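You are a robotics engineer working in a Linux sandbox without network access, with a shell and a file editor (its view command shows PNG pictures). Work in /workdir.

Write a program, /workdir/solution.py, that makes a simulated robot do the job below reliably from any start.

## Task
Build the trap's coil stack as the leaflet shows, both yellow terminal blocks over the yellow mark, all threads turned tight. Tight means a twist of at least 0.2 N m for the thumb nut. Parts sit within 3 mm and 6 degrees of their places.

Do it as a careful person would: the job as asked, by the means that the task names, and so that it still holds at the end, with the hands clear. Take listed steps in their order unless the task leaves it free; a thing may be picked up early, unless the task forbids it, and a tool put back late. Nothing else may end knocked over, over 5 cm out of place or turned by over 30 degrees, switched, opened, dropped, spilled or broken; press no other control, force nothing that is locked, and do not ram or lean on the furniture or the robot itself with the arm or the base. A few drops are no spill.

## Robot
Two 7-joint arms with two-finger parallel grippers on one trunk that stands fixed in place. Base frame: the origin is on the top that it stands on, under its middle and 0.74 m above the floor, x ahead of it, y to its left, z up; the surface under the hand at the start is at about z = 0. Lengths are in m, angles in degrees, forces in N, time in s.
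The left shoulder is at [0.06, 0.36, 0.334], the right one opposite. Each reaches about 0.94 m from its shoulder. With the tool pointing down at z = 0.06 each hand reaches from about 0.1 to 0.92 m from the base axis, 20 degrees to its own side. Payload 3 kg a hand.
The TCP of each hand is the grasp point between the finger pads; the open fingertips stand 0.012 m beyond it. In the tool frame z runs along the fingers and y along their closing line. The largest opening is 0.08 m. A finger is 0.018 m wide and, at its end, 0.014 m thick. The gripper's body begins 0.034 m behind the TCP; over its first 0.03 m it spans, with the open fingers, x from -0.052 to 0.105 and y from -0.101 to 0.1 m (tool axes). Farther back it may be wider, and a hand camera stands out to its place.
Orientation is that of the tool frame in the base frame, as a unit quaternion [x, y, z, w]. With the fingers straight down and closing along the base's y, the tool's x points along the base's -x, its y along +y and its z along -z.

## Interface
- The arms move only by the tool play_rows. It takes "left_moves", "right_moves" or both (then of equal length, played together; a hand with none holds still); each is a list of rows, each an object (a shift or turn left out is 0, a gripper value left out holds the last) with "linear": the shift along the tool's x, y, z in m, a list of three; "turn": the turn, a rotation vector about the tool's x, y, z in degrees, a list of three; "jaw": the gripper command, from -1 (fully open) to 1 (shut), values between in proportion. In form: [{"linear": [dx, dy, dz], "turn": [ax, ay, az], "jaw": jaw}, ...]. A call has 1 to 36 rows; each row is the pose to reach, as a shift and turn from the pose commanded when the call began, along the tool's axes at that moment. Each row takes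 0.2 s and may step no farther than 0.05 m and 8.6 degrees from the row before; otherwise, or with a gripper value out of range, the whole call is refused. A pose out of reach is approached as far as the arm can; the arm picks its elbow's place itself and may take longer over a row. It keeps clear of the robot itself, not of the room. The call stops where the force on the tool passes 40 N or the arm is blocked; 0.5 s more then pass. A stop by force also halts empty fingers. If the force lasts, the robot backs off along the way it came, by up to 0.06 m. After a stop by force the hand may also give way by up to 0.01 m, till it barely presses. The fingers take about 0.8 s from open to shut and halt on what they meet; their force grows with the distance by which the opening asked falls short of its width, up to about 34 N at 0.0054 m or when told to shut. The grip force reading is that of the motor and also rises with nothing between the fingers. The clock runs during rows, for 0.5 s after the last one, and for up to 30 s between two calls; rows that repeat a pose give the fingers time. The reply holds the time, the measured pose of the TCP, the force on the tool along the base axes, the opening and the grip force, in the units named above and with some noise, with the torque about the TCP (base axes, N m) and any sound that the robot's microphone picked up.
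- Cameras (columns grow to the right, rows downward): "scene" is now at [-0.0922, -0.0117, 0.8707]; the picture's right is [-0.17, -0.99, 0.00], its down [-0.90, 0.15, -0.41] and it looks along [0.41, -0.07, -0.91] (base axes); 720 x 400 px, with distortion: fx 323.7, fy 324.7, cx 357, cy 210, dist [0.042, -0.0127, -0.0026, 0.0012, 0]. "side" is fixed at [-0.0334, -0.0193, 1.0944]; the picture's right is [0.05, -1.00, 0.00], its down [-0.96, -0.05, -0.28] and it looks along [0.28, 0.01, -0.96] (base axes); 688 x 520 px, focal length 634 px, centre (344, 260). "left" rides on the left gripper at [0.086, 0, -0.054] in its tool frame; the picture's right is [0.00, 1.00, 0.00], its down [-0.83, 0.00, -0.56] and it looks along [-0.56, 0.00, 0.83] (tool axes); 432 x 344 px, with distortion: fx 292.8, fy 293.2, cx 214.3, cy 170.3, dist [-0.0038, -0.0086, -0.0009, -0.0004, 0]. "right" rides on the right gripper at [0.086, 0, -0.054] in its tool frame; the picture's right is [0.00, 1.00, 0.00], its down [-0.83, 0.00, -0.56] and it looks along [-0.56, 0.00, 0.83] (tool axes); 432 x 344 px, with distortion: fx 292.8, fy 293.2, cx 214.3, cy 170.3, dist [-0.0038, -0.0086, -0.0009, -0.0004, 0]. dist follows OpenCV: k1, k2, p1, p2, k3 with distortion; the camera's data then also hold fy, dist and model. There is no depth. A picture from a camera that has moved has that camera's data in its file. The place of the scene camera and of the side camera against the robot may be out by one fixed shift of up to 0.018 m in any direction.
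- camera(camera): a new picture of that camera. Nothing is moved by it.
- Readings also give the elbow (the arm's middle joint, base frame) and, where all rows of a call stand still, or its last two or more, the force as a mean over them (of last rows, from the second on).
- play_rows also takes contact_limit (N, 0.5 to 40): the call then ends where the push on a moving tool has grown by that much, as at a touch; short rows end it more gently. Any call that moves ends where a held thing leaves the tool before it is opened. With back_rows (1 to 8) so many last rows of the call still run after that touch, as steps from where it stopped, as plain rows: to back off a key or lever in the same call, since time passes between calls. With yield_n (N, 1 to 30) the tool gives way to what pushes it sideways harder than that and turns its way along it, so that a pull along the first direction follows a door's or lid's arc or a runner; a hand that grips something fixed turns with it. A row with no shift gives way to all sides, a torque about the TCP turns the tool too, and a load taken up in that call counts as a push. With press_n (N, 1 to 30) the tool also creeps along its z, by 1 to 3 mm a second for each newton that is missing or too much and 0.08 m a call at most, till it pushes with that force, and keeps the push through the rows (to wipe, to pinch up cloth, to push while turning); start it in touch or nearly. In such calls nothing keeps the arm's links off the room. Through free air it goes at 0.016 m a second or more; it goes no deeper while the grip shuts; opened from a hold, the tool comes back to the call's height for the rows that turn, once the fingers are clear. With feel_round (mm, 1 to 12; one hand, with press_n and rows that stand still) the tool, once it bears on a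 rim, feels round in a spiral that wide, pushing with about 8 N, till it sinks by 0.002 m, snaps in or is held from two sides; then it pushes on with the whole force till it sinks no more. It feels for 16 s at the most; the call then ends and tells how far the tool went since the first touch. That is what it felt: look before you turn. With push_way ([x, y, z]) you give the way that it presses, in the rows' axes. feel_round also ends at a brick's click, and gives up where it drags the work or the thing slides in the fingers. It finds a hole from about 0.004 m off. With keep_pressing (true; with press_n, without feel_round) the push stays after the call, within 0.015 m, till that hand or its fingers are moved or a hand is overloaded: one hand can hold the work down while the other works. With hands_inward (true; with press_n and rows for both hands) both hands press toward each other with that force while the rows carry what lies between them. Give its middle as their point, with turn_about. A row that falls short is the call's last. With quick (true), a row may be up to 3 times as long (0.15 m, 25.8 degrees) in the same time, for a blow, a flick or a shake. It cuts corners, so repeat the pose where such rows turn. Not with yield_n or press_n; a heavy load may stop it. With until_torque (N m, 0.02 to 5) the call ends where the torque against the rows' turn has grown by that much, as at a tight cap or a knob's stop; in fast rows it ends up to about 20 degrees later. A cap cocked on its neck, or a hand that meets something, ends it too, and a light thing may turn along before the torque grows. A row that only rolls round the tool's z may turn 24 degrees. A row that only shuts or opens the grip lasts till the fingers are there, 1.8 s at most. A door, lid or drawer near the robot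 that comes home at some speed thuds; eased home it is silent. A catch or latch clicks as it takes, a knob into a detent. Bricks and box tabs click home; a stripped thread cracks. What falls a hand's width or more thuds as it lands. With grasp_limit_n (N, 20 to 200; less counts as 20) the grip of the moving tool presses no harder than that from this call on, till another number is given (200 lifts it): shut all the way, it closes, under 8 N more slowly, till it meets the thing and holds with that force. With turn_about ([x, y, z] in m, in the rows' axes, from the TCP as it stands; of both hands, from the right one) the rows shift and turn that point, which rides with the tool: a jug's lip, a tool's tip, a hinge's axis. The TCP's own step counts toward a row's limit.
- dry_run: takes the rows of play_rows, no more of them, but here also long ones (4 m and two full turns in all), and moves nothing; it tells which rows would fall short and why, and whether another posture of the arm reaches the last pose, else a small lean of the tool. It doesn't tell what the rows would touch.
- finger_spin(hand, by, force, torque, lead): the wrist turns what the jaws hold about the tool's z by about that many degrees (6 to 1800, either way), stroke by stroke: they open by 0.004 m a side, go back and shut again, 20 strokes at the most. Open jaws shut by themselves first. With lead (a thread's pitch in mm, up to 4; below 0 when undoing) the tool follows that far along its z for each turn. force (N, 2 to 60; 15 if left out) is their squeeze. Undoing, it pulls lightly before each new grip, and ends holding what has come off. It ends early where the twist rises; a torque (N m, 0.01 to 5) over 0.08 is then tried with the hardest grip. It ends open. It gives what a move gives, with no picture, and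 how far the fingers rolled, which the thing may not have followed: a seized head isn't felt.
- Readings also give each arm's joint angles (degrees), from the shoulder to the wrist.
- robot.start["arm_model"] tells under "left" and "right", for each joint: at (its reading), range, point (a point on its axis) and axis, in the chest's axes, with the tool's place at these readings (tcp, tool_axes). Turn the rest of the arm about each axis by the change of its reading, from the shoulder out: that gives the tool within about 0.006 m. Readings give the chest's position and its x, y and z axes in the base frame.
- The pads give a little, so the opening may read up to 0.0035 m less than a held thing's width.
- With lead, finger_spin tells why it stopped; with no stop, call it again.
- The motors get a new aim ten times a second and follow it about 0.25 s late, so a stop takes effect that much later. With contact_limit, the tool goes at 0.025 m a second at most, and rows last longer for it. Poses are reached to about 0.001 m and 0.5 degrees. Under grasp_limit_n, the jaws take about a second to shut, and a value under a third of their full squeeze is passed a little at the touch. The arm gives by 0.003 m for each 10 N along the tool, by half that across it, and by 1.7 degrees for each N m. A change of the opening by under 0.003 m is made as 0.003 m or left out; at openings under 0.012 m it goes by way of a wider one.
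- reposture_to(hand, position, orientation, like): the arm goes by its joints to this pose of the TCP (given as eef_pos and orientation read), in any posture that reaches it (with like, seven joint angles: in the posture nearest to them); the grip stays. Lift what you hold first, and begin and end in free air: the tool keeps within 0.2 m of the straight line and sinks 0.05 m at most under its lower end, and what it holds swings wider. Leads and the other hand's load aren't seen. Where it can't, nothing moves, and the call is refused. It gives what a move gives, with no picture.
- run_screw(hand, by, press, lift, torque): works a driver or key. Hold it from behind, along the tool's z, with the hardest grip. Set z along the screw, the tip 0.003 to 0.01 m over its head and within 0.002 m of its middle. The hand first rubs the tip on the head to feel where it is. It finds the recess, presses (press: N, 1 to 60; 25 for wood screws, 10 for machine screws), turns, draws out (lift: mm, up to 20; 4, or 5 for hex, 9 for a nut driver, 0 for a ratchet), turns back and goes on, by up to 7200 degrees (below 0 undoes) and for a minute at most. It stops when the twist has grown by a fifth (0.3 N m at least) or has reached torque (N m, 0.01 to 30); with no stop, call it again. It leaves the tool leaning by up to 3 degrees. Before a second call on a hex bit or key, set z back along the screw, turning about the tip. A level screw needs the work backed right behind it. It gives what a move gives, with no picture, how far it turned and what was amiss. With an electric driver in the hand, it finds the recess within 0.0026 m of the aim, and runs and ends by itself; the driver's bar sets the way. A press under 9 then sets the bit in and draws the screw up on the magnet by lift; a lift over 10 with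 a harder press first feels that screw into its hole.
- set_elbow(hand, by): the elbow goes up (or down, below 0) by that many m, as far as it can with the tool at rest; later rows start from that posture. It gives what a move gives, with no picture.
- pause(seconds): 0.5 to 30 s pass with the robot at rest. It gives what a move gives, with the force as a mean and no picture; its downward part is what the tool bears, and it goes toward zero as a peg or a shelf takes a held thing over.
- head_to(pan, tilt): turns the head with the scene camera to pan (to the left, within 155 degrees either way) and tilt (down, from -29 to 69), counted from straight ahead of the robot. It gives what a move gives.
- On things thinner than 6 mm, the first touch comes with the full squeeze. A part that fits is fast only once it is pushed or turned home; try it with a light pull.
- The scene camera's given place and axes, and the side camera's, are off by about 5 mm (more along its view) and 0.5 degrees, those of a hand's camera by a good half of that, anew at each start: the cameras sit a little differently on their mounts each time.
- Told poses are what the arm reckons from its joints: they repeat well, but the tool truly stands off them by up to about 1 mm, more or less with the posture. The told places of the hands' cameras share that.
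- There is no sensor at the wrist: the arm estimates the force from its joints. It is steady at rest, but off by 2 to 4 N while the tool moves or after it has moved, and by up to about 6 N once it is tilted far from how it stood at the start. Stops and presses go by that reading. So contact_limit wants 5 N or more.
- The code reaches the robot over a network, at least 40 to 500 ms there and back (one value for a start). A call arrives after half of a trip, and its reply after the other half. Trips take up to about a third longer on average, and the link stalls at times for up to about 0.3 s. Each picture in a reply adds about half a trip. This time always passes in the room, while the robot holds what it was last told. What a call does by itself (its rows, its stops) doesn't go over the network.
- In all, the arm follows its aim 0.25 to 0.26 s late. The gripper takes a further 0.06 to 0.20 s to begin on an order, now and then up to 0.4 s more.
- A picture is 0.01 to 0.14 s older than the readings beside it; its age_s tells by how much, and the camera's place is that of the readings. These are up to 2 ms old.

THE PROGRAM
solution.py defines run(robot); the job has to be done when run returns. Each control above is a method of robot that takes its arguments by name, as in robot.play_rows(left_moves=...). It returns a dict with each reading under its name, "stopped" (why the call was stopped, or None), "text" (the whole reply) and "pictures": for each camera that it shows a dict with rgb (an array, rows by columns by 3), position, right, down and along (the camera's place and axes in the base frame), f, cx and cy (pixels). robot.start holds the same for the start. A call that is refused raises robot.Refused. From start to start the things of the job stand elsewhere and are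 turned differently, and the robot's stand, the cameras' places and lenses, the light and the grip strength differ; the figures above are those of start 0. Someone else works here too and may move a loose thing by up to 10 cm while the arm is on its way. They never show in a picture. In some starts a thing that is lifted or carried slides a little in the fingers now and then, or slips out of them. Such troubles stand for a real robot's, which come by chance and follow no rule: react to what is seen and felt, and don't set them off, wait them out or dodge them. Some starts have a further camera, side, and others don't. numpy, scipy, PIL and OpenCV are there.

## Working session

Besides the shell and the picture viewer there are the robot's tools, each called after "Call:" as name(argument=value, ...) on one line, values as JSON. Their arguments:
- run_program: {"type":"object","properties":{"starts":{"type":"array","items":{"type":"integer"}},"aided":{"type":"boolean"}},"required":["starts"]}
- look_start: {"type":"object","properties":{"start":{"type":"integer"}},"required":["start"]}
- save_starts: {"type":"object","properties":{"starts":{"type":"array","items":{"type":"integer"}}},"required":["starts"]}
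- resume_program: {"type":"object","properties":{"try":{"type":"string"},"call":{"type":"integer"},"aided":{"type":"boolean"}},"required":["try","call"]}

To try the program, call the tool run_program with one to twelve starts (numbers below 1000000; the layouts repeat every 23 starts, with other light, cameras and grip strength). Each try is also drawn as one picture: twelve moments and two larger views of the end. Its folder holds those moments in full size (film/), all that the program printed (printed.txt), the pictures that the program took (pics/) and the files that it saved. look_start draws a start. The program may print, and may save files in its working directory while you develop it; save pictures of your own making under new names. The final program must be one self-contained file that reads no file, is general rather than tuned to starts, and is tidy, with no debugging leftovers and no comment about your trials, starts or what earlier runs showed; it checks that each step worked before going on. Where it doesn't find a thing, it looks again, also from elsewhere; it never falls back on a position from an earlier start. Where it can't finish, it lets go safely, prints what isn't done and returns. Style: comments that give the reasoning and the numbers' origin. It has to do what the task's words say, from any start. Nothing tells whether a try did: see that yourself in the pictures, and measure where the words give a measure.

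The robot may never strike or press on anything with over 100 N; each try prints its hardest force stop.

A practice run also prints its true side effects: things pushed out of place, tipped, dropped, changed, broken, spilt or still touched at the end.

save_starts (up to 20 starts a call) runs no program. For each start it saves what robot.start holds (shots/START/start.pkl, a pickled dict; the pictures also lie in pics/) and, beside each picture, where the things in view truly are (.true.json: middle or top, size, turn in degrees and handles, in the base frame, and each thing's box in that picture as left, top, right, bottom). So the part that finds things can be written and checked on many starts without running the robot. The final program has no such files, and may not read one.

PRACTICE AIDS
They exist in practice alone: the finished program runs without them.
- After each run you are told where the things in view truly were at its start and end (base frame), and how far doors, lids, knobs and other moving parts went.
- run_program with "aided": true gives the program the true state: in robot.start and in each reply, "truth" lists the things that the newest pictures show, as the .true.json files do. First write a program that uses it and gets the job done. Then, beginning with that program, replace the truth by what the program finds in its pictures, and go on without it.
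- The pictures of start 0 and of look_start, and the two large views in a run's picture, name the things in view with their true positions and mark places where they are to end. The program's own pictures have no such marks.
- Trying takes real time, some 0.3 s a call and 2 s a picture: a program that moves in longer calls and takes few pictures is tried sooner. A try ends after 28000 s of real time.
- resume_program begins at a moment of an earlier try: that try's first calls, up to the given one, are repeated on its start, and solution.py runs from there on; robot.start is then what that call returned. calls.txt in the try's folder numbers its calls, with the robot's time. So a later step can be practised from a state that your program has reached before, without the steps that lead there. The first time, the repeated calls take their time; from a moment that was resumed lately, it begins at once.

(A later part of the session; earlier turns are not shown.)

```bash
cd /workdir; for s in 0 4 5 6 7 9 10 12 13 16; do echo == $s; grep -n "PRINT" runs/014_start$s/log.txt | cut -c1-160 | head -16; done
```

```text
== 0
40:[  79.7|   130] PRINT The red coil did not go on; aiming anew.
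66:[ 111.2|   184] PRINT Trying again: the cell cradle slipped out of the fingers.
115:[ 169.8|   287] PRINT The glass cell did not go on; aiming anew.
126:[ 181.2|   317] PRINT The glass cell did not go on; aiming anew.
137:[ 192.9|   350] PRINT The glass cell did not go on; aiming anew.
139:[ 194.6|   354] PRINT Trying again: the glass cell does not go on.
176:[ 236.8|   441] PRINT Trying again: the spacer sleeve is not where it was.
289:[ 373.0|   680] PRINT The blue coil did not go on; aiming anew.
434:[1136.7|  1929] PRINT The stack is built and its four nuts are tight.
435:[1136.7|  1929] PRINT end t=1137 real=1929
== 4
317:[ 666.8|  1264] PRINT Trying again: the thumb nut needs another grip.
353:[ 857.9|  1618] PRINT Trying again: the thumb nut needs another grip.
358:[ 863.1|  1625] PRINT Trying again: the thumb nut needs another grip.
384:[1049.4|  1883] PRINT Trying again: a nut did not come tight: the force on the tool changed by as much as was asked; the commanded pose is now the measured 
573:[1285.0|  2097] PRINT Trying again: no thumb nut was found.
662:[1381.3|  2197] PRINT Looking from elsewhere: the right arm was stopped on its way: stopped (right hand): the force on the tool passed its limit at 40 N (th
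664:[1382.5|  2198] PRINT Looking from elsewhere: the right arm was stopped on its way: stopped (right hand): the force on the tool passed its limit at 40 N (th
666:[1383.6|  2199] PRINT Looking from elsewhere: the right arm was stopped on its way: stopped (right hand): the force on the tool passed its limit at 40 N (th
758:[1513.8|  2319] PRINT Trying again: no thumb nut was found.
933:[1726.5|  2537] PRINT Looking from elsewhere: the right arm was stopped on its way: stopped (right hand): the force on the tool passed its limit at 40 N (th
936:[1727.8|  2539] PRINT Looking from elsewhere: the right arm was stopped on its way: stopped (right hand): the force on the tool passed its limit at 40 N (th
939:[1729.2|  2541] PRINT Looking from elsewhere: the right arm was stopped on its way: stopped (right hand): the force on the tool passed its limit at 40 N (th
953:[1749.2|  2561] PRINT Trying again: no thumb nut was found.
1134:[1968.7|  2777] PRINT Trying again: no thumb nut was found.
1294:[2162.2|  2955] PRINT Looking from elsewhere: the right arm was stopped on its way: stopped (right hand): the force on the tool passed its limit at 40 N (t
1296:[2163.4|  2956] PRINT Looking from elsewhere: the right arm was stopped on its way: stopped (right hand): the force on the tool passed its limit at 40 N (t
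== 5
168:[ 217.6|   367] PRINT Trying again: no way was found for the right arm.
174:[ 222.2|   374] PRINT Trying again: the right arm fell short of its aim.
182:[ 229.2|   386] PRINT Trying again: the right arm fell short of its aim.
190:[ 235.6|   398] PRINT Trying again: the right arm fell short of its aim.
201:[ 243.0|   409] PRINT Trying again: no way was found for the right arm.
210:[ 250.4|   419] PRINT Trying again: no way was found for the right arm.
219:[ 258.0|   433] PRINT Trying again: no way was found for the right arm.
231:[ 270.4|   451] PRINT Trying again: no way was found for the right arm.
396:[ 904.3|  1624] PRINT Trying again: the thumb nut needs another grip.
429:[1090.5|  1855] PRINT The stack is built and its four nuts are tight.
430:[1090.5|  1855] PRINT end t=1090 real=1855
== 6
52:[  85.7|   138] PRINT Trying again: the fingers met something over the cell cradle.
58:[  92.2|   149] PRINT Trying again: the cell cradle is not where it was.
171:[ 227.9|   385] PRINT Trying again: no way was found for the right arm.
194:[ 255.4|   437] PRINT Trying again: neither arm can reach the spacer sleeve.
399:[1125.9|  1868] PRINT The stack is built and its four nuts are tight.
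400:[1125.9|  1868] PRINT end t=1126 real=1868
== 7
95:[ 139.9|   229] PRINT Trying again: the glass cell cannot go on as it is held.
202:[ 262.2|   455] PRINT Trying again: the spacer sleeve slipped out of the fingers.
376:[ 772.6|  1385] PRINT Trying again: the thumb nut slipped out of the fingers.
387:[ 784.3|  1398] PRINT Trying again: the thumb nut needs another grip.
402:[ 795.0|  1414] PRINT Trying again: no way was found for the right arm.
480:[1209.0|  1962] PRINT The stack is built and its four nuts are tight.
481:[1209.0|  1962] PRINT end t=1209 real=1962
== 9
87:[ 127.1|   201] PRINT Trying again: no way was found for the left arm.
244:[ 342.1|   550] PRINT Trying again: the jaws shut to 0 mm, which is not a spacer sleeve.
252:[ 349.4|   559] PRINT Trying again: the spacer sleeve is not where it was.
272:[ 371.6|   590] PRINT Trying again: no way was found for the left arm.
297:[ 406.6|   640] PRINT Trying again: the spacer sleeve cannot go on as it is held.
507:[1260.8|  1959] PRINT The stack is built and its four nuts are tight.
508:[1260.8|  1959] PRINT end t=1261 real=1959
== 10
173:[ 213.5|   367] PRINT Trying again: the spacer sleeve needs another grip.
235:[ 279.8|   481] PRINT Trying again: the clamp plate is not where it was.
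247:[ 289.5|   498] PRINT Trying again: the clamp plate is not where it was.
265:[ 321.2|   540] PRINT Trying again: the clamp plate is not where it was.
282:[ 344.0|   571] PRINT Trying again: the clamp plate is not where it was.
284:[ 344.0|   574] PRINT Looking from elsewhere: no way was found for the left arm.
307:[ 371.2|   614] PRINT Trying again: no way was found for the left arm.
466:[1177.2|  1947] PRINT The stack is built and its four nuts are tight.
467:[1177.2|  1947] PRINT end t=1177 real=1947
== 12
3:[   4.7|     5] PRINT Giving up: the right arm was stopped on its way: stopped (right hand): the force on the tool passed its limit at 40 N (the readings are 
5:[   6.3|     6] PRINT While standing down: the right arm was stopped on its way: stopped (right hand): the force on the tool passed its limit at 40 N (the rea
7:[   7.9|     8] PRINT While standing down: the right arm was stopped on its way: stopped (right hand): the force on the tool passed its limit at 43 N (the rea
9:[   9.4|    10] PRINT While standing down: the right arm was stopped on its way: stopped (right hand): the force on the tool passed its limit at 40 N (the rea
10:[   9.4|    10] PRINT Not put on: red coil, cell cradle, glass cell, spacer sleeve, spacer sleeve, spacer sleeve, spacer sleeve, blue coil, clamp plate, thum
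11:[   9.4|    10] PRINT end t=9 real=10
== 13
131:[ 195.6|   317] PRINT Trying again: the jaws shut to 0 mm, which is not a spacer sleeve.
139:[ 201.7|   328] PRINT Trying again: the spacer sleeve is not where it was.
186:[ 261.5|   432] PRINT The spacer sleeve did not go on; aiming anew.
195:[ 271.7|   454] PRINT The spacer sleeve did not go on; aiming anew.
205:[ 283.4|   477] PRINT The spacer sleeve did not go on; aiming anew.
207:[ 285.1|   481] PRINT Trying again: the spacer sleeve does not go on.
425:[1027.0|  1861] PRINT Trying again: no way was found for the left arm.
434:[1032.1|  1864] PRINT Trying again: no way was found for the left arm.
443:[1037.0|  1868] PRINT Trying again: no way was found for the left arm.
452:[1041.8|  1871] PRINT Trying again: no way was found for the left arm.
482:[1225.3|  2083] PRINT The stack is built and its four nuts are tight.
483:[1225.3|  2083] PRINT end t=1225 real=2083
== 16
175:[ 244.8|   427] PRINT Trying again: the right arm fell short of its aim.
185:[ 253.3|   439] PRINT Trying again: the right arm fell short of its aim.
258:[ 330.8|   566] PRINT Trying again: no way was found for the left arm.
430:[1016.8|  1799] PRINT Trying again: no way was found for the right arm.
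468:[1225.4|  2040] PRINT The stack is built and its four nuts are tight.
469:[1225.4|  2040] PRINT end t=1225 real=2040
```

```bash
cd /workdir; sed -n '28,50p;92,160p' runs/014_start0/log.txt | cut -c1-210
```

```text
[  63.5|    97] #22 play_r r  p=[189.7  79.3  89. ] F=[1.9, 0.0, -2.6] gap=73.9/34.2   
[  63.5|    97]   choose_entry (0.0s) cost 2.52 turn 0 drop 0.0
[  63.5|    97]   route (0.1s) 3 postures
[  64.8|    99] #23 repost r  p=[189.6  79.7 169.4] F=[0.5, 0.0, -3.1] gap=73.9/33.8 dq=0.3 q=[ 47.   1.  26. 145.  -1.  34. -12.]  
[  68.8|   107] #24 repost r  p=[350.1 -48.9 146.7] F=[0.9, 1.6, -1.5] gap=73.9/34.2 dq=26.7 q=[   6.   -1.   41.  152.    1.   29. -133.]  
[  68.8|   108] #25 camera right
[  68.8|   109]   grip red coil [-0.13  0.55 -1.18 -0.17  0.    0.17] share~0.67
[  68.8|   109]   refine check_base [ 0.81  0.11 -0.04  0.    0.   -0.1 ] share 0.94
[  70.3|   111] #26 play_r r  p=[350.  -49.2 130.6] F=[1.1, -0.1, -1.9] gap=73.9/33.8   
[  71.8|   114] #27 play_r r {'contact_limit': 7} p=[350.3 -49.6 118.6] F=[1.4, 0.7, -2.2] gap=73.9/33.5   
[  78.2|   126] #28 play_r r {'contact_limit': 12} p=[350.4 -49.7  34.5] F=[0.4, 2.1, -2.1] gap=73.9/34.4   row 27: TOUCH
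[  79.7|   130] #29 play_r r {'contact_limit': 12} p=[350.5 -49.6  34.3] F=[0.9, 1.4, -2.4] gap=73.9/34.1   row 2: TOUCH
[  79.7|   130] PRINT The red coil did not go on; aiming anew.
[  81.5|   133] #30 play_r r  p=[349.6 -49.9 145.1] F=[1.3, 0.5, -3.3] gap=73.9/34.6   
[  81.5|   135] #31 camera right
[  81.5|   135]   grip red coil [ 0.31 -0.19  0.98  0.16 -2.41 -0.24] share~0.57
[  81.5|   135]   refine check_base [ 0.61 -0.08 -0.15  0.    0.   -0.09] share 0.97
[  83.1|   137] #32 play_r r  p=[349.5 -49.7 131.6] F=[1.9, 0.8, -2.3] gap=73.9/33.8   
[  84.6|   139] #33 play_r r {'contact_limit': 7} p=[349.5 -49.9 119.6] F=[2.3, 0.4, -1.7] gap=73.9/33.7   
[  91.1|   152] #34 play_r r {'contact_limit': 12} p=[350.1 -49.6  34.3] F=[1.7, 0.0, -2.2] gap=73.9/34.2   row 27: TOUCH
[  92.0|   155] #35 play_r r {'contact_limit': 12} p=[349.9 -49.4  34.1] F=[1.6, -2.0, 7.0] gap=73.9/34.0   
[  93.7|   157] #36 play_r r  p=[349.4 -49.1  34.1] F=[1.5, -0.3, 0.6] gap=79.9/0.1   
[  95.4|   159] #37 play_r r  p=[348.8 -49.4 145.6] F=[3.0, -0.3, 1.4] gap=79.9/0.0   
[ 142.5|   238] #65 camera right
[ 142.5|   238]   refine check_base [ 0.42 -0.21  0.04  0.   -0.   -0.09] share 0.89
[ 142.5|   238]   refine sits [ 0.66  0.55  0.15 -0.01 -0.18  0.02] share 0.79
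[ 142.5|   239]   choose_pick (0.1s) right glass cell at [327.16 368.03] tilt 0 cost 1.30
[ 144.9|   240] #66 play_r r  p=[349.8 -48.8 145.9] F=[0.1, 0.7, 0.3] gap=37.0/0.2   
[ 148.5|   244] #67 repost r  p=[327.5 367.9  94.4] F=[1.4, -0.5, 1.2] gap=37.0/0.1 dq=0.7 q=[ 57.  62.  21.  60. -21.  62. -62.]  
[ 148.5|   246] #68 camera right
[ 148.5|   247]   note (1.1s) cell 327.4,370.1,140 m0.64
[ 150.9|   249] #69 play_r r  p=[327.8 370.2  59.2] F=[1.8, 0.8, 2.1] gap=37.0/0.0   
[ 153.9|   252] #70 play_r r {'contact_limit': 7} p=[327.9 370.2  24.2] F=[0.7, 1.7, 0.9] gap=37.0/0.0   
[ 155.5|   254] #71 play_r r {'grasp_limit_n': 20} p=[328.  370.3  24.3] F=[0.8, 1.7, 1.1] gap=21.5/18.7   
[ 156.9|   257] #72 play_r r  p=[327.9 369.3  94.7] F=[1.3, 0.1, 0.6] gap=21.5/18.7   
[ 156.9|   257]   choose_entry (0.0s) cost 2.63 turn 180 drop 0.0
[ 160.5|   264] #73 repost r  p=[350.3 -50.3 153. ] F=[1.9, -0.3, 0.5] gap=21.5/18.2 dq=1.5 q=[ 30.  -1.  17. 152.   1.  30. -43.]  
[ 160.5|   266] #74 camera right
[ 160.5|   266]   grip glass cell [ 1.77  0.26 -0.44 -0.03 -1.43  0.45] share~0.60
[ 160.5|   266]   refine check_base [ 0.48 -0.21 -0.05  0.    0.   -0.14] share 0.95
[ 162.4|   268] #75 play_r r  p=[350.3 -48.9  82.9] F=[1.8, 0.5, 1.0] gap=21.5/18.3   
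[ 163.7|   271] #76 play_r r {'contact_limit': 7} p=[350.4 -48.5  74.6] F=[1.4, 0.5, 0.9] gap=21.5/18.8   
[ 166.2|   277] #77 play_r r {'contact_limit': 6} p=[350.  -45.7  73.8] F=[1.9, -0.3, 1.1] gap=21.5/18.4   row 8: TOUCH
[ 167.3|   281] #78 play_r r {'contact_limit': 7} p=[350.3 -48.7  70.9] F=[1.3, 0.9, -0.7] gap=21.5/18.8   
[ 168.6|   284] #79 play_r r {'contact_limit': 7} p=[350.3 -48.3  68.1] F=[0.6, 0.7, 0.3] gap=21.5/18.6   row 2: TOUCH
[ 169.8|   287] #80 play_r r {'contact_limit': 7} p=[350.3 -48.3  68.1] F=[0.6, 0.7, 0.3] gap=21.5/18.5   row 2: TOUCH
[ 169.8|   287] PRINT The glass cell did not go on; aiming anew.
[ 171.4|   291] #81 play_r r  p=[349.2 -48.6 151.8] F=[1.2, 0.7, -0.7] gap=21.5/18.3   
[ 171.4|   292] #82 camera right
[ 171.4|   292]   grip glass cell [ 0.38 -0.13 -0.66 -0.05 -0.83 -0.17] share~0.64
[ 171.4|   292]   refine check_base [ 0.38 -0.17  0.07  0.    0.   -0.07] share 0.95
[ 173.2|   295] #83 play_r r  p=[349.4 -49.2  82.4] F=[1.5, 0.5, 0.9] gap=21.5/18.3   
[ 174.6|   299] #84 play_r r {'contact_limit': 7} p=[349.3 -48.1  74. ] F=[0.7, -1.0, 0.4] gap=21.5/18.8   
[ 176.8|   305] #85 play_r r {'contact_limit': 6} p=[349.2 -45.4  73. ] F=[1.1, -2.9, 1.5] gap=21.5/18.4   row 8: TOUCH
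[ 178.8|   310] #86 play_r r {'contact_limit': 7} p=[349.6 -48.9  70.3] F=[1.2, 0.6, 1.1] gap=21.5/18.7   
[ 180.0|   313] #87 play_r r {'contact_limit': 7} p=[349.6 -48.5  68.1] F=[2.1, -0.4, 2.0] gap=21.5/18.7   row 2: TOUCH
[ 181.2|   317] #88 play_r r {'contact_limit': 7} p=[349.9 -48.4  68. ] F=[2.4, -0.9, 3.1] gap=21.5/18.3   row 2: TOUCH
[ 181.2|   317] PRINT The glass cell did not go on; aiming anew.
[ 183.6|   323] #89 play_r r  p=[350.7 -48.3 152.2] F=[1.2, 0.3, -0.5] gap=21.5/18.4   
[ 183.6|   324] #90 camera right
[ 183.6|   324]   grip glass cell [ 0.85 -0.03 -0.61  0.   -0.09 -0.03] share~0.61
[ 183.6|   324]   refine check_base [ 0.45 -0.28 -0.01  0.    0.   -0.1 ] share 0.95
[ 185.6|   328] #91 play_r r  p=[350.4 -47.9  81.8] F=[1.2, 0.2, 0.6] gap=21.5/17.9   
[ 186.9|   331] #92 play_r r {'contact_limit': 7} p=[350.4 -47.3  72.8] F=[1.4, 0.2, 0.4] gap=21.5/18.4   
[ 189.1|   340] #93 play_r r {'contact_limit': 6} p=[350.2 -45.9  72.6] F=[1.2, -0.6, 1.9] gap=21.5/18.3   row 7: TOUCH
[ 190.5|   344] #94 play_r r {'contact_limit': 7} p=[350.1 -48.9  69.6] F=[2.4, 0.9, 0.3] gap=21.5/18.6   
[ 191.8|   346] #95 play_r r {'contact_limit': 7} p=[350.3 -48.4  68.1] F=[2.1, 0.1, 1.3] gap=21.5/18.2   row 2: TOUCH
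[ 192.9|   350] #96 play_r r {'contact_limit': 7} p=[350.2 -48.2  68. ] F=[2.7, 0.6, 1.3] gap=21.5/18.4   row 2: TOUCH
[ 192.9|   350] PRINT The glass cell did not go on; aiming anew.
[ 194.6|   354] #97 play_r r  p=[349.5 -48.3 150.4] F=[2.0, 0.0, 0.7] gap=21.5/18.7   
[ 194.6|   354] PRINT Trying again: the glass cell does not go on.
[ 195.5|   355] #98 play_r r  p=[349.2 -49.1 157.8] F=[2.8, 0.6, 0.9] gap=21.5/19.2   
[ 195.5|   356]   choose_pick (0.1s) right glass cell at [360. 160.] tilt 0 cost 1.47
[ 197.9|   362] #99 repost r  p=[360.2 163.4  92.3] F=[2.1, 0.6, 0.4] gap=21.5/18.1 dq=0.6 q=[ 51.  31.  10. 114. -10.  38. -23.]  
[ 202.6|   373] #100 play_r r {'contact_limit': 7} p=[360.8 163.2  26.9] F=[1.8, 0.3, 1.7] gap=21.5/18.0   row 20: TOUCH
[ 203.8|   376] #101 play_r r {'contact_limit': 7} p=[360.9 163.3  26.9] F=[2.1, 0.0, 1.5] gap=21.5/18.8   row 2: TOUCH
[ 205.2|   379] #102 play_r r {'contact_limit': 7} p=[360.5 163.3  26.9] F=[1.7, 0.3, 1.6] gap=21.5/18.6   row 2: TOUCH
[ 206.3|   381] #103 play_r r  p=[360.6 163.   26.6] F=[1.8, 0.8, 1.7] gap=36.6/0.1   
[ 207.7|   383] #104 play_r r  p=[359.5 162.4  92.5] F=[2.4, -0.8, -0.2] gap=36.6/0.1   
[ 207.7|   383]   choose_pick (0.1s) right glass cell at [360. 160.] tilt 0 cost 1.40
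[ 208.9|   385] #105 repost r  p=[360.5 160.2  94.7] F=[1.4, 0.2, 1.6] gap=36.6/0.1 dq=0.8 q=[ 46.  30.  14. 116. -12.  35. -22.]  
[ 208.9|   388] #106 camera right
[ 208.9|   389]   note (0.9s) cell 360.2,163.4,90 m0.71; sleeve 245.9,258.9,0 m0.63; sleeve 451.7,247.3,-0 m0.61
[ 211.3|   391] #107 play_r r  p=[360.5 164.   59.4] F=[0.3, 0.2, 1.0] gap=36.6/0.0   
[ 214.3|   395] #108 play_r r {'contact_limit': 7} p=[360.4 163.1  24.2] F=[0.7, 0.3, 1.5] gap=36.6/0.1   
[ 216.1|   397] #109 play_r r {'grasp_limit_n': 20} p=[360.4 163.1  24.3] F=[0.9, 0.3, 1.7] gap=21.5/19.9   
[ 217.6|   400] #110 play_r r  p=[360.7 163.4  94.3] F=[1.7, 0.1, 0.9] gap=21.5/19.6   
[ 217.6|   400]   choose_entry (0.0s) cost 2.44 turn 180 drop 0.0
[ 219.6|   404] #111 repost r  p=[350.  -50.1 152.5] F=[3.0, 0.0, 0.4] gap=21.5/20.0 dq=0.9 q=[ 30.  -1.  17. 152.   1.  30. -43.]  
[ 219.6|   406] #112 camera right
[ 219.6|   406]   grip glass cell [ 0.11  0.26 -0.33  0.02  1.01  0.68] share~0.74
[ 219.6|   406]   refine check_base [ 0.56 -0.43  0.02  0.    0.   -0.1 ] share 0.94
```

```bash
cd /workdir; sed -n '120,222p' runs/014_start13/log.txt | cut -c1-210
```

```text
[ 179.2|   294]   refine check_base [ 0.42 -0.2   0.72  0.    0.   -0.02] share 0.67
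[ 179.2|   294]   refine sits [ 0.08 -0.03  1.43  0.04 -0.06 -0.  ] share 0.87
[ 179.2|   295]   choose_pick (1.0s) left spacer sleeve at [515.59 313.39] tilt 0 cost 1.22
[ 182.4|   297] #86 play_r l  p=[366.9 359.9 641.9] F=[0.1, -2.9, 2.0] gap=30.5/0.0   
[ 185.5|   302] #87 repost r  p=[ 366.7 -360.2  642.2] F=[-0.7, 0.2, -0.8] gap=30.5/0.0 dq=1.1 q=[  0. -35.   0. 105.   0. 110. -45.]  
[ 188.6|   306] #88 repost l  p=[515.4 313.6 100.3] F=[-0.7, -0.4, 0.5] gap=30.5/0.1 dq=0.8 q=[  4.  11.   2. 145.  -1.  23. -39.]  
[ 188.6|   309] #89 camera left
[ 188.6|   309]   note (0.6s) sleeve 514.4,313.2,-0 m0.70; nut 687.6,352.4,-0 m0.24
[ 191.1|   312] #90 play_r l  p=[515.1 313.1  65.2] F=[0.6, -1.2, 0.8] gap=30.5/0.1   
[ 194.3|   315] #91 play_r l {'contact_limit': 7} p=[514.2 312.9  30.2] F=[-0.8, -3.7, 1.0] gap=30.5/0.2   
[ 195.6|   317] #92 play_r l {'grasp_limit_n': 200} p=[514.3 312.9  30.4] F=[-0.8, -3.7, 0.9] gap=0.0/14.5   
[ 195.6|   317] PRINT Trying again: the jaws shut to 0 mm, which is not a spacer sleeve.
[ 196.9|   319] #93 play_r l  p=[514.2 312.9  30.3] F=[-0.9, -3.8, 1.0] gap=15.1/0.1   
[ 198.4|   320] #94 play_r l  p=[514.1 313.2  85.1] F=[0.1, -2.5, 0.6] gap=15.1/0.0   
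[ 198.4|   321]   choose_pick (0.9s) left spacer sleeve at [514.38 313.23] tilt 0 cost 0.36
[ 200.6|   323] #95 play_r l  p=[514.2 313.   84.7] F=[0.1, -2.5, 0.8] gap=30.0/0.1   
[ 201.7|   326] #96 repost l  p=[514.1 313.3 100.1] F=[0.0, -2.3, 2.3] gap=30.0/0.1 dq=1.2 q=[  4.  11.   2. 146.  -1.  23. -39.]  
[ 201.7|   327] #97 camera left
[ 201.7|   328]   note (0.4s) 
[ 201.7|   328] PRINT Trying again: the spacer sleeve is not where it was.
[ 201.7|   329]   choose_pick (0.7s) left spacer sleeve at [243.26   6.58] tilt 0 cost 1.79
[ 201.7|   329]   route (0.0s) 3 postures
[ 206.5|   335] #98 repost l  p=[242.7   6.8 181. ] F=[1.7, -1.0, -0.6] gap=30.0/0.1 dq=0.6 q=[ 71. -10.  -9. 156.  -3.  34.  50.]  
[ 208.1|   337] #99 repost l  p=[243.1   6.2 100.9] F=[-0.2, -0.1, 1.8] gap=30.0/0.0 dq=1.2 q=[ 72.   4.  -9. 157.   2.  19.  46.]  
[ 208.1|   340] #100 camera left
[ 208.1|   340]   note (0.3s) sleeve 243.6,6.4,-0 m0.51
[ 210.4|   342] #101 play_r l  p=[243.7   6.2  65.1] F=[-1.2, -2.2, 2.4] gap=30.0/0.0   
[ 213.5|   346] #102 play_r l {'contact_limit': 7} p=[243.5   6.4  30.9] F=[-0.6, -3.5, 1.9] gap=30.0/0.0   
[ 215.0|   350] #103 play_r l {'grasp_limit_n': 200} p=[243.4   6.5  31. ] F=[-1.0, -3.8, 2.6] gap=14.6/21.0   
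[ 216.5|   353] #104 play_r l  p=[243.    6.8 100.6] F=[-1.1, -1.3, 0.5] gap=14.6/21.0   
[ 216.5|   354]   choose_entry (0.2s) cost 1.96 turn 75 drop 0.006
[ 216.5|   354]   route (0.0s) 3 postures
[ 218.2|   357] #105 repost l  p=[242.8   7.1 180.6] F=[-2.1, -0.3, 2.0] gap=14.6/21.5 dq=1.0 q=[ 70. -10.  -8. 156.  -3.  34.  50.]  
[ 220.2|   362] #106 repost l  p=[386.6  -2.7 158.6] F=[0.1, -2.4, -0.2] gap=14.6/21.3 dq=0.3 q=[ 42.   7.   6. 140.  -1.  34.  19.]  
[ 220.2|   364] #107 camera left
[ 220.2|   364]   grip spacer sleeve [-0.04  0.41  0.32 -0.27 -0.07  0.  ] share~0.82
[ 220.2|   364]   refine check_base [-0.19 -0.21  0.16  0.    0.   -0.03] share 0.95
[ 222.1|   366] #108 play_r l  p=[385.7  -2.4 143.7] F=[-1.7, -1.2, 2.0] gap=14.6/21.6   
[ 223.8|   369] #109 play_r l {'contact_limit': 7} p=[386.1  -2.5 131.8] F=[0.7, -3.0, 1.9] gap=14.6/21.1   
[ 228.1|   377] #110 play_r l {'contact_limit': 12} p=[385.8  -2.3  77.4] F=[0.5, -0.8, 0.6] gap=14.6/20.2   
[ 229.4|   380] #111 play_r l  p=[385.7  -2.2  77.2] F=[0.6, -0.8, 0.7] gap=29.4/0.0   
[ 231.1|   382] #112 play_r l  p=[386.1  -2.  159.3] F=[0.8, -0.6, 1.4] gap=29.4/0.0   
[ 231.1|   383] #113 camera left
[ 231.1|   383]   refine check_base [ 0.09 -0.17  0.01  0.    0.   -0.05] share 0.93
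[ 231.1|   383]   refine sits [-0.24  0.18 -0.32  0.2  -0.14 -0.  ] share 0.86
[ 234.7|   386] #114 repost l  p=[366.4 360.3 642.2] F=[-0.2, -1.0, -1.1] gap=29.4/0.0 dq=0.7 q=[  0. -35.   0. 105.   0. 110. -45.]  
[ 234.7|   389] #115 camera scene
[ 234.7|   391]   note (2.4s) clamp 133.7,-146.7,167 m0.68; blue 479.4,-358.7,-174 m0.59; sleeve(L) 435.0,377.2,30 m0.46; nut 338.5,-211.8,0 m0.41; nut 347.9,-336.6,0 m0.41; nut 268.2,-262.0,0 m0.34; nut 215.6,
[ 234.7|   392]   choose_pick (0.5s) left spacer sleeve at [423.11 370.26] tilt 45 cost 5.57
[ 240.8|   397] #116 repost l  p=[442.3 381.1  86.2] F=[-1.3, -1.5, 1.1] gap=29.4/0.1 dq=1.2 q=[-11.  23.   1. 129.  15.  72.  10.]  
[ 240.8|   399] #117 camera left
[ 240.8|   399]   note (0.2s) sleeve 432.5,372.5,-0 m0.60
[ 242.9|   401] #118 play_r l  p=[434.8 374.   68.7] F=[-1.8, -1.4, 2.0] gap=29.4/0.0   
[ 245.9|   404] #119 play_r l {'contact_limit': 7} p=[434.8 374.1  33.6] F=[-1.5, -1.4, -0.8] gap=29.4/0.0   
[ 247.4|   406] #120 play_r l {'grasp_limit_n': 200} p=[434.8 374.2  33.8] F=[-1.6, -1.1, -0.5] gap=14.6/21.1   
[ 248.9|   409] #121 play_r l  p=[433.9 373.4 102.9] F=[-1.0, -3.0, 2.1] gap=14.6/20.6   
[ 248.9|   409]   choose_entry (0.3s) cost 2.03 turn -30 drop 0.006
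[ 251.6|   414] #122 repost l  p=[313.7  -4.7 161.1] F=[0.9, -0.2, 0.3] gap=14.6/21.6 dq=0.5 q=[ 38.  23.  27. 117. -26.  87. -11.]  
[ 251.6|   416] #123 camera left
[ 251.6|   416]   grip spacer sleeve [-0.76  0.42  1.09  0.01  0.58  0.17] share~0.84
[ 251.6|   416]   refine check_base [ 0.08  0.07 -0.4  -0.   -0.    0.07] share 0.95
[ 253.4|   418] #124 play_r l  p=[314.4  -5.  147.1] F=[0.2, -1.3, -0.6] gap=14.6/20.8   
[ 255.1|   421] #125 play_r l {'contact_limit': 7} p=[314.1  -5.1 135.3] F=[1.9, -0.1, 1.2] gap=14.6/21.3   
[ 258.8|   428] #126 play_r l {'contact_limit': 12} p=[314.5  -4.5  89. ] F=[1.3, 1.6, 0.9] gap=14.6/20.8   row 14: TOUCH
[ 260.2|   430] #127 play_r l {'contact_limit': 12} p=[314.8  -5.1  88. ] F=[1.7, 5.3, 1.0] gap=14.6/20.8   row 3: TOUCH
[ 261.5|   432] #128 play_r l {'contact_limit': 12} p=[314.5  -5.3  88.8] F=[1.6, -1.1, 2.2] gap=14.3/20.8   row 2: TOUCH
[ 261.5|   432] PRINT The spacer sleeve did not go on; aiming anew.
[ 263.1|   435] #129 play_r l  p=[313.5  -5.1 161.5] F=[0.5, -0.6, 0.6] gap=14.3/20.7   
[ 263.1|   439] #130 camera left
[ 263.1|   439]   grip spacer sleeve [-0.84 -0.24 -0.4   0.08  1.36  0.34] share~0.67
[ 263.1|   439]   refine check_base [ 0.19  0.09 -0.62 -0.   -0.    0.03] share 0.94
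[ 264.8|   441] #131 play_r l  p=[313.8  -4.3 147.2] F=[0.5, 2.9, 1.1] gap=14.3/21.3   
[ 266.5|   444] #132 play_r l {'contact_limit': 7} p=[313.9  -4.2 134.4] F=[0.5, -0.1, 2.4] gap=14.3/20.7   
[ 270.5|   452] #133 play_r l {'contact_limit': 12} p=[314.5  -3.9  86.4] F=[0.9, -2.2, -1.6] gap=14.3/20.5   row 15: TOUCH
[ 271.7|   454] #134 play_r l {'contact_limit': 12} p=[314.7  -4.   86.9] F=[2.0, 0.0, 1.4] gap=14.3/21.1   row 2: TOUCH
[ 271.7|   454] PRINT The spacer sleeve did not go on; aiming anew.
[ 273.4|   458] #135 play_r l  p=[313.8  -3.7 162.3] F=[0.5, 1.6, -0.3] gap=14.3/20.6   
[ 273.4|   459] #136 camera left
[ 273.4|   459]   grip spacer sleeve [-0.6  -0.22 -0.07  0.08  0.27  0.35] share~0.78
[ 273.4|   460]   refine check_base [ 0.42  0.25 -0.55 -0.   -0.    0.15] share 0.95
[ 275.2|   462] #137 play_r l  p=[313.7  -4.1 147.1] F=[-1.0, -0.1, 1.8] gap=14.3/21.0   
[ 276.9|   464] #138 play_r l {'contact_limit': 7} p=[313.7  -3.8 135.8] F=[-0.2, -0.4, 1.5] gap=14.3/20.5   
[ 281.1|   472] #139 play_r l {'contact_limit': 12} p=[314.2  -4.   85.4] F=[4.7, 6.5, 11.0] gap=14.3/21.3   row 16: TOUCH
[ 282.4|   476] #140 play_r l {'contact_limit': 12} p=[314.3  -4.   85. ] F=[0.0, 1.5, 1.1] gap=14.3/20.9   row 2: TOUCH
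[ 283.4|   477] #141 play_r l {'contact_limit': 12} p=[314.4  -4.   85.4] F=[1.1, 3.8, 2.0] gap=14.3/20.6   row 1: TOUCH
[ 283.4|   477] PRINT The spacer sleeve did not go on; aiming anew.
[ 285.1|   481] #142 play_r l  p=[313.6  -3.6 162.7] F=[1.1, 1.6, 0.5] gap=14.3/20.8   
[ 285.1|   481] PRINT Trying again: the spacer sleeve does not go on.
[ 285.1|   483]   choose_pick (1.4s) left spacer sleeve at [320. 120.] tilt 0 cost 2.04
[ 285.1|   483]   route (0.0s) 3 postures
[ 287.4|   486] #143 repost l  p=[313.7  -2.9 242.8] F=[1.3, -0.1, 1.2] gap=14.3/20.8 dq=0.2 q=[ 36.  14.  28. 116. -22.  93. -16.]  
[ 290.1|   492] #144 repost l  p=[321.  121.1 105.9] F=[-2.3, -1.0, -0.2] gap=14.3/21.2 dq=1.4 q=[ -6.  11.  34. 149.  37.  54.  28.]  
[ 295.6|   502] #145 play_r l {'contact_limit': 7} p=[321.5 121.1  33.9] F=[-0.5, -1.9, 1.9] gap=14.3/21.2   row 22: TOUCH
[ 296.9|   504] #146 play_r l  p=[321.4 121.1  33.8] F=[-0.8, -1.9, 1.2] gap=30.2/0.1   
[ 298.4|   506] #147 play_r l  p=[320.7 120.3 105. ] F=[-2.9, -1.8, -0.1] gap=30.2/0.1   
[ 298.4|   507]   choose_pick (0.9s) left spacer sleeve at [320. 120.] tilt 0 cost 1.95
[ 301.9|   511] #148 repost l  p=[320.1 120.3 100.2] F=[0.4, -0.4, 1.4] gap=30.2/0.1 dq=11.7 q=[ 27.  -1.  16. 164.   1.  17. -33.]  
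[ 301.9|   512] #149 camera left
[ 301.9|   512]   note (0.4s) sleeve 320.0,120.8,-0 m0.63
[ 304.2|   514] #150 play_r l  p=[320.1 121.   65.5] F=[0.2, -2.7, 2.6] gap=30.2/0.0   
[ 307.4|   517] #151 play_r l {'contact_limit': 7} p=[320.2 120.9  30.6] F=[-0.3, -1.4, 1.7] gap=30.2/0.0   
[ 308.8|   519] #152 play_r l {'grasp_limit_n': 200} p=[320.1 121.   30.6] F=[-0.1, -1.9, 2.6] gap=15.4/20.9   
[ 310.4|   522] #153 play_r l  p=[320.  120.7 100.4] F=[0.9, -2.5, -0.3] gap=15.4/21.0   
```

```bash
cd /workdir; sed -n '226,316p' runs/014_start10/log.txt | grep -v "refine\|route" | cut -c1-230
```

```text
[ 268.1|   466]   choose_pick (2.1s) left clamp plate at [  65.48 -189.99] tilt -15 cost 3.03
[ 271.4|   470] #155 play_r l  p=[366.9 359.9 642.1] F=[0.3, -0.1, 1.4] gap=55.4/0.1   
[ 273.7|   472] #156 repost r  p=[ 520.2 -107.1  425.3] F=[-0.7, 1.3, -1.8] gap=80.0/0.1 dq=1.1 q=[ 22.  -6.   9. 112.  -5.  75.  11.]  
[ 275.9|   475] #157 repost r  p=[ 366.3 -360.   642. ] F=[0.1, 0.4, -0.4] gap=80.0/0.1 dq=0.6 q=[  0. -35.   0. 105.   0. 110. -45.]  
[ 277.9|   477] #158 repost l  p=[524.8  59.  346.5] F=[1.8, 0.7, -0.1] gap=55.4/0.1 dq=0.5 q=[ 17.   1.  24. 118. -32.  65.  -8.]  
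[ 279.8|   479] #159 repost l  p=[  65.2 -188.9   91. ] F=[2.2, 0.1, 1.5] gap=55.4/0.0 dq=1.2 q=[ 33.  36.  49. 131. -64.  21.  28.]  
[ 279.8|   481] #160 camera left
[ 279.8|   481]   note (0.3s) 
[ 279.8|   481] PRINT Trying again: the clamp plate is not where it was.
[ 281.8|   483] #161 repost l  p=[ 174.8 -115.8   79.7] F=[1.3, -0.8, 0.5] gap=55.4/0.1 dq=1.5 q=[ 10.  37.  57. 139. -82.  25.  30.]  
[ 283.9|   486] #162 repost l  p=[  84.7 -155.7  186.4] F=[0.7, 0.6, 0.8] gap=55.4/0.1 dq=3.9 q=[  7.  72.  92. 127. -74.  80.  13.]  
[ 283.9|   487] #163 camera left
[ 283.9|   487]   note (0.4s) clamp 56.6,-192.1,14 m0.59
[ 283.9|   489]   choose_pick (2.1s) left clamp plate at [  56.65 -192.06] tilt -15 cost 2.80
[ 288.0|   493] #164 repost l  p=[ 240.1 -181.9  116. ] F=[0.4, -0.7, 2.1] gap=55.4/0.1 dq=2.3 q=[ -1.  52.  62. 129. -70.  22.  12.]  
[ 289.5|   496] #165 repost l  p=[  57.3 -191.    90.2] F=[2.0, -1.2, 1.1] gap=55.4/0.0 dq=1.3 q=[ 24.  47.  59. 129. -68.  29.  11.]  
[ 289.5|   497] #166 camera left
[ 289.5|   498]   note (0.3s) 
[ 289.5|   498] PRINT Trying again: the clamp plate is not where it was.
[ 292.9|   502] #167 repost l  p=[299.6  57.4 225.1] F=[0.9, -1.2, -0.5] gap=55.4/0.0 dq=0.4 q=[ 30.  -8.  36. 144. -32.  67.  -6.]  
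[ 295.3|   505] #168 repost l  p=[157.5 234.  358.4] F=[1.7, -0.8, -0.6] gap=55.4/0.0 dq=0.4 q=[ 36. -63.  12. 160.   6. 104. -23.]  
[ 297.5|   508] #169 repost l  p=[-118.2  293.9  596.9] F=[0.1, 0.5, 0.7] gap=55.4/0.1 dq=0.3 q=[ 88. -74.  23. 122.  15. 119. -48.]  
[ 299.7|   510] #170 repost l  p=[-204.9   37.8  432.1] F=[0.7, 1.6, 0.8] gap=55.4/0.1 dq=1.5 q=[ 40. -76.  55. 124.  46. 102. -31.]  
[ 301.9|   513] #171 repost l  p=[  36.9 -158.4  186.9] F=[0.1, -0.1, 1.5] gap=55.4/0.1 dq=1.4 q=[ -8. -77.  87. 126.  78.  85. -14.]  
[ 301.9|   514] #172 camera left
[ 301.9|   514]   note (0.4s) clamp 56.8,-191.3,14 m0.56
[ 301.9|   516]   choose_pick (1.5s) left clamp plate at [  56.76 -191.28] tilt -15 cost 3.53
[ 310.1|   525] #173 repost l  p=[-280.3  317.9  535.6] F=[1.3, -1.4, 1.8] gap=55.4/0.0 dq=57.8 q=[ 74. -96.  30. 133.  59. 112.  49.]  
[ 313.5|   530] #174 repost l  p=[ 25.1  42.2 544.5] F=[0.1, 0.2, 0.5] gap=55.4/0.1 dq=0.5 q=[ 57. -60.  16. 139.  34.  83.  31.]  
[ 316.4|   533] #175 repost l  p=[339.6 257.3 579.7] F=[0.1, 0.6, 1.8] gap=55.4/0.1 dq=0.7 q=[-18. -58.   4. 139.  49.  93. -24.]  
[ 318.9|   536] #176 repost l  p=[434.9 152.9 227.5] F=[0.4, -1.0, -0.3] gap=55.4/0.0 dq=1.1 q=[ -0.  -0.  36. 134. -19.  69.  15.]  
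[ 321.2|   539] #177 repost l  p=[  56.9 -190.4   90.4] F=[0.4, -0.7, 0.9] gap=55.4/0.0 dq=2.7 q=[ 18.  57.  69. 129. -88.  45.  53.]  
[ 321.2|   540] #178 camera left
[ 321.2|   540]   note (0.3s) 
[ 321.2|   540] PRINT Trying again: the clamp plate is not where it was.
[ 324.1|   543] #179 repost l  p=[525.8  92.7 285.8] F=[1.5, -1.2, -1.0] gap=55.4/0.0 dq=1.1 q=[ 10.  10.  34. 117. -43.  76.   4.]  
[ 326.3|   546] #180 repost l  p=[366.7 360.7 641.7] F=[1.2, -0.4, 1.1] gap=55.4/0.1 dq=0.9 q=[  0. -35.   0. 105.   0. 110. -45.]  
[ 328.1|   548] #181 repost r  p=[ 197.5 -326.9  508.9] F=[0.1, 0.6, -1.4] gap=80.0/0.1 dq=2.2 q=[-12. -59.   5. 136.  11. 125. -56.]  
[ 330.3|   551] #182 repost r  p=[ 132.9 -151.5  256.7] F=[0.2, -0.1, 0.3] gap=80.0/0.1 dq=3.5 q=[ 36. -79.  57. 171.  33.  81. -58.]  
[ 331.7|   553] #183 repost r  p=[  56.4 -147.   186.7] F=[0.5, -0.9, -2.7] gap=80.0/0.0 dq=1.0 q=[ 38. -53.  61. 167.  38.  80. -33.]  
[ 331.7|   554] #184 camera right
[ 331.7|   555]   note (0.4s) clamp 56.3,-192.1,14 m0.57
[ 331.7|   556]   choose_pick (1.6s) left clamp plate at [  56.33 -192.07] tilt -15 cost 3.98
[ 337.0|   561] #185 repost r  p=[ 161.4 -241.8  409.9] F=[-0.1, 0.8, -1.3] gap=80.0/0.1 dq=2.9 q=[ 73. -81. -14. 159. -10. 103.  -5.]  
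[ 339.7|   565] #186 repost r  p=[ 367.  -359.7  641.7] F=[-1.5, 1.0, -1.4] gap=80.0/0.1 dq=0.9 q=[  0. -35.   0. 105.   0. 110. -45.]  
[ 342.1|   567] #187 repost l  p=[517.4  71.1 289.4] F=[1.3, -0.6, 0.7] gap=55.4/0.1 dq=4.1 q=[ 11.   8.  31. 116. -33.  71. -26.]  
[ 344.0|   569] #188 repost l  p=[  57.2 -191.7   90.4] F=[0.9, -0.1, 1.0] gap=55.4/0.0 dq=1.8 q=[ 21.  51.  62. 128. -65.  33.  -8.]  
[ 344.0|   571] #189 camera left
[ 344.0|   571]   note (0.3s) 
[ 344.0|   571] PRINT Trying again: the clamp plate is not where it was.
[ 344.0|   574] PRINT Looking from elsewhere: no way was found for the left arm.
[ 351.6|   582] #190 repost l  p=[297.4  61.5 303.9] F=[1.8, -1.3, -0.4] gap=55.4/0.0 dq=1.3 q=[ 34. -21.  29. 144. -21.  70.  -4.]  
[ 351.6|   583] REFUSED reposture_to it found no way there; nothing moved
[ 353.3|   585] #191 repost l  p=[252.7  13.4 344.5] F=[0.5, -0.1, -0.3] gap=55.4/0.0 dq=0.8 q=[ 22. -30.  39. 140.   7.  70. -10.]  
[ 354.6|   586] #192 repost l  p=[335.    7.  415.5] F=[1.0, 0.0, 1.2] gap=55.4/0.0 dq=0.5 q=[ 26. -32.  26. 139.   5.  55.  -4.]  
[ 355.8|   588] #193 repost l  p=[417.5  68.9 365.3] F=[0.6, 0.2, 0.9] gap=55.4/0.0 dq=0.4 q=[ 14. -23.  20. 139.  22.  55.   3.]  
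[ 357.1|   589] #194 repost l  p=[326.4 175.6 279.9] F=[1.2, -0.9, 1.1] gap=55.4/0.1 dq=0.7 q=[ 13. -35.  16. 158.  23.  65.   4.]  
[ 358.9|   591] #195 repost l  p=[204.4 126.1 175.5] F=[0.6, -0.6, 1.4] gap=55.4/0.1 dq=0.3 q=[ 34. -16.  16. 160.  22.  65. -35.]  
[ 360.0|   592] #196 repost l  p=[180.7 175.9 192.5] F=[1.2, -2.0, 0.2] gap=55.4/0.2 dq=0.5 q=[ 38. -30.  17. 168.  12.  69. -34.]  
[ 364.0|   596] #197 repost l  p=[-53.9 100.5 578.9] F=[0.3, 0.0, 1.8] gap=55.4/0.0 dq=92.0 q=[ 58. -84.  28. 141.  27.  79. -62.]  
[ 365.5|   598] #198 repost l  p=[-47.4 184.7 682.4] F=[0.4, 0.6, 1.9] gap=55.4/0.0 dq=44.3 q=[ 86. -75.  19. 128.  -3.  86. -25.]  
[ 365.5|   598] REFUSED reposture_to it found no way there; nothing moved
[ 368.8|   602] #199 repost l  p=[-196.1   -2.7  414.3] F=[1.4, 0.7, -0.4] gap=55.4/0.1 dq=2.5 q=[ 43. -60.  61. 123.  39.  90. -23.]  
[ 371.2|   605] #200 repost l  p=[  55.7 -152.7  186. ] F=[0.0, -0.5, -0.1] gap=55.4/0.0 dq=0.5 q=[ -9. -72.  88. 128.  75.  81. -45.]  
[ 371.2|   607] #201 camera left
[ 371.2|   607]   note (0.4s) clamp 56.8,-191.4,14 m0.56
[ 371.2|   609]   choose_pick (1.5s) left clamp plate at [  56.84 -191.36] tilt 15 cost 3.92
[ 371.2|   611] REFUSED reposture_to it found no way there; nothing moved
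[ 371.2|   614] PRINT Trying again: no way was found for the left arm.
[ 371.2|   616]   choose_pick (2.0s) left clamp plate at [  56.84 -191.36] tilt -23 cost 4.10
[ 371.2|   621] REFUSED reposture_to it found no way there; nothing moved
[ 382.5|   625] #202 repost l  p=[-420.    25.7  238. ] F=[1.5, -0.1, 2.4] gap=55.4/0.1 dq=5.6 q=[ 49. -93.  85. 120.  70.  67. -46.]  
[ 384.2|   626] #203 repost l  p=[-316.2   54.6  419.4] F=[0.8, 1.3, 1.8] gap=55.4/0.0 dq=5.6 q=[ 61. -81.  69. 130.  34.  64. -12.]  
[ 385.6|   628] #204 repost l  p=[-102.4  102.8  453.8] F=[-0.7, 1.6, 1.0] gap=55.4/0.1 dq=6.0 q=[ 72. -80.  48. 148.  14.  78. -19.]  
[ 387.4|   630] #205 repost l  p=[210.4 161.3 448.1] F=[0.2, -0.7, -0.7] gap=55.4/0.0 dq=0.2 q=[ 42. -70.  20. 156.  -7.  79. -22.]  
[ 389.2|   632] #206 repost l  p=[291.  416.1 365. ] F=[2.3, -0.6, 0.1] gap=55.4/0.1 dq=0.2 q=[  7. -66.  -5. 164. -21.  82. -31.]  
```

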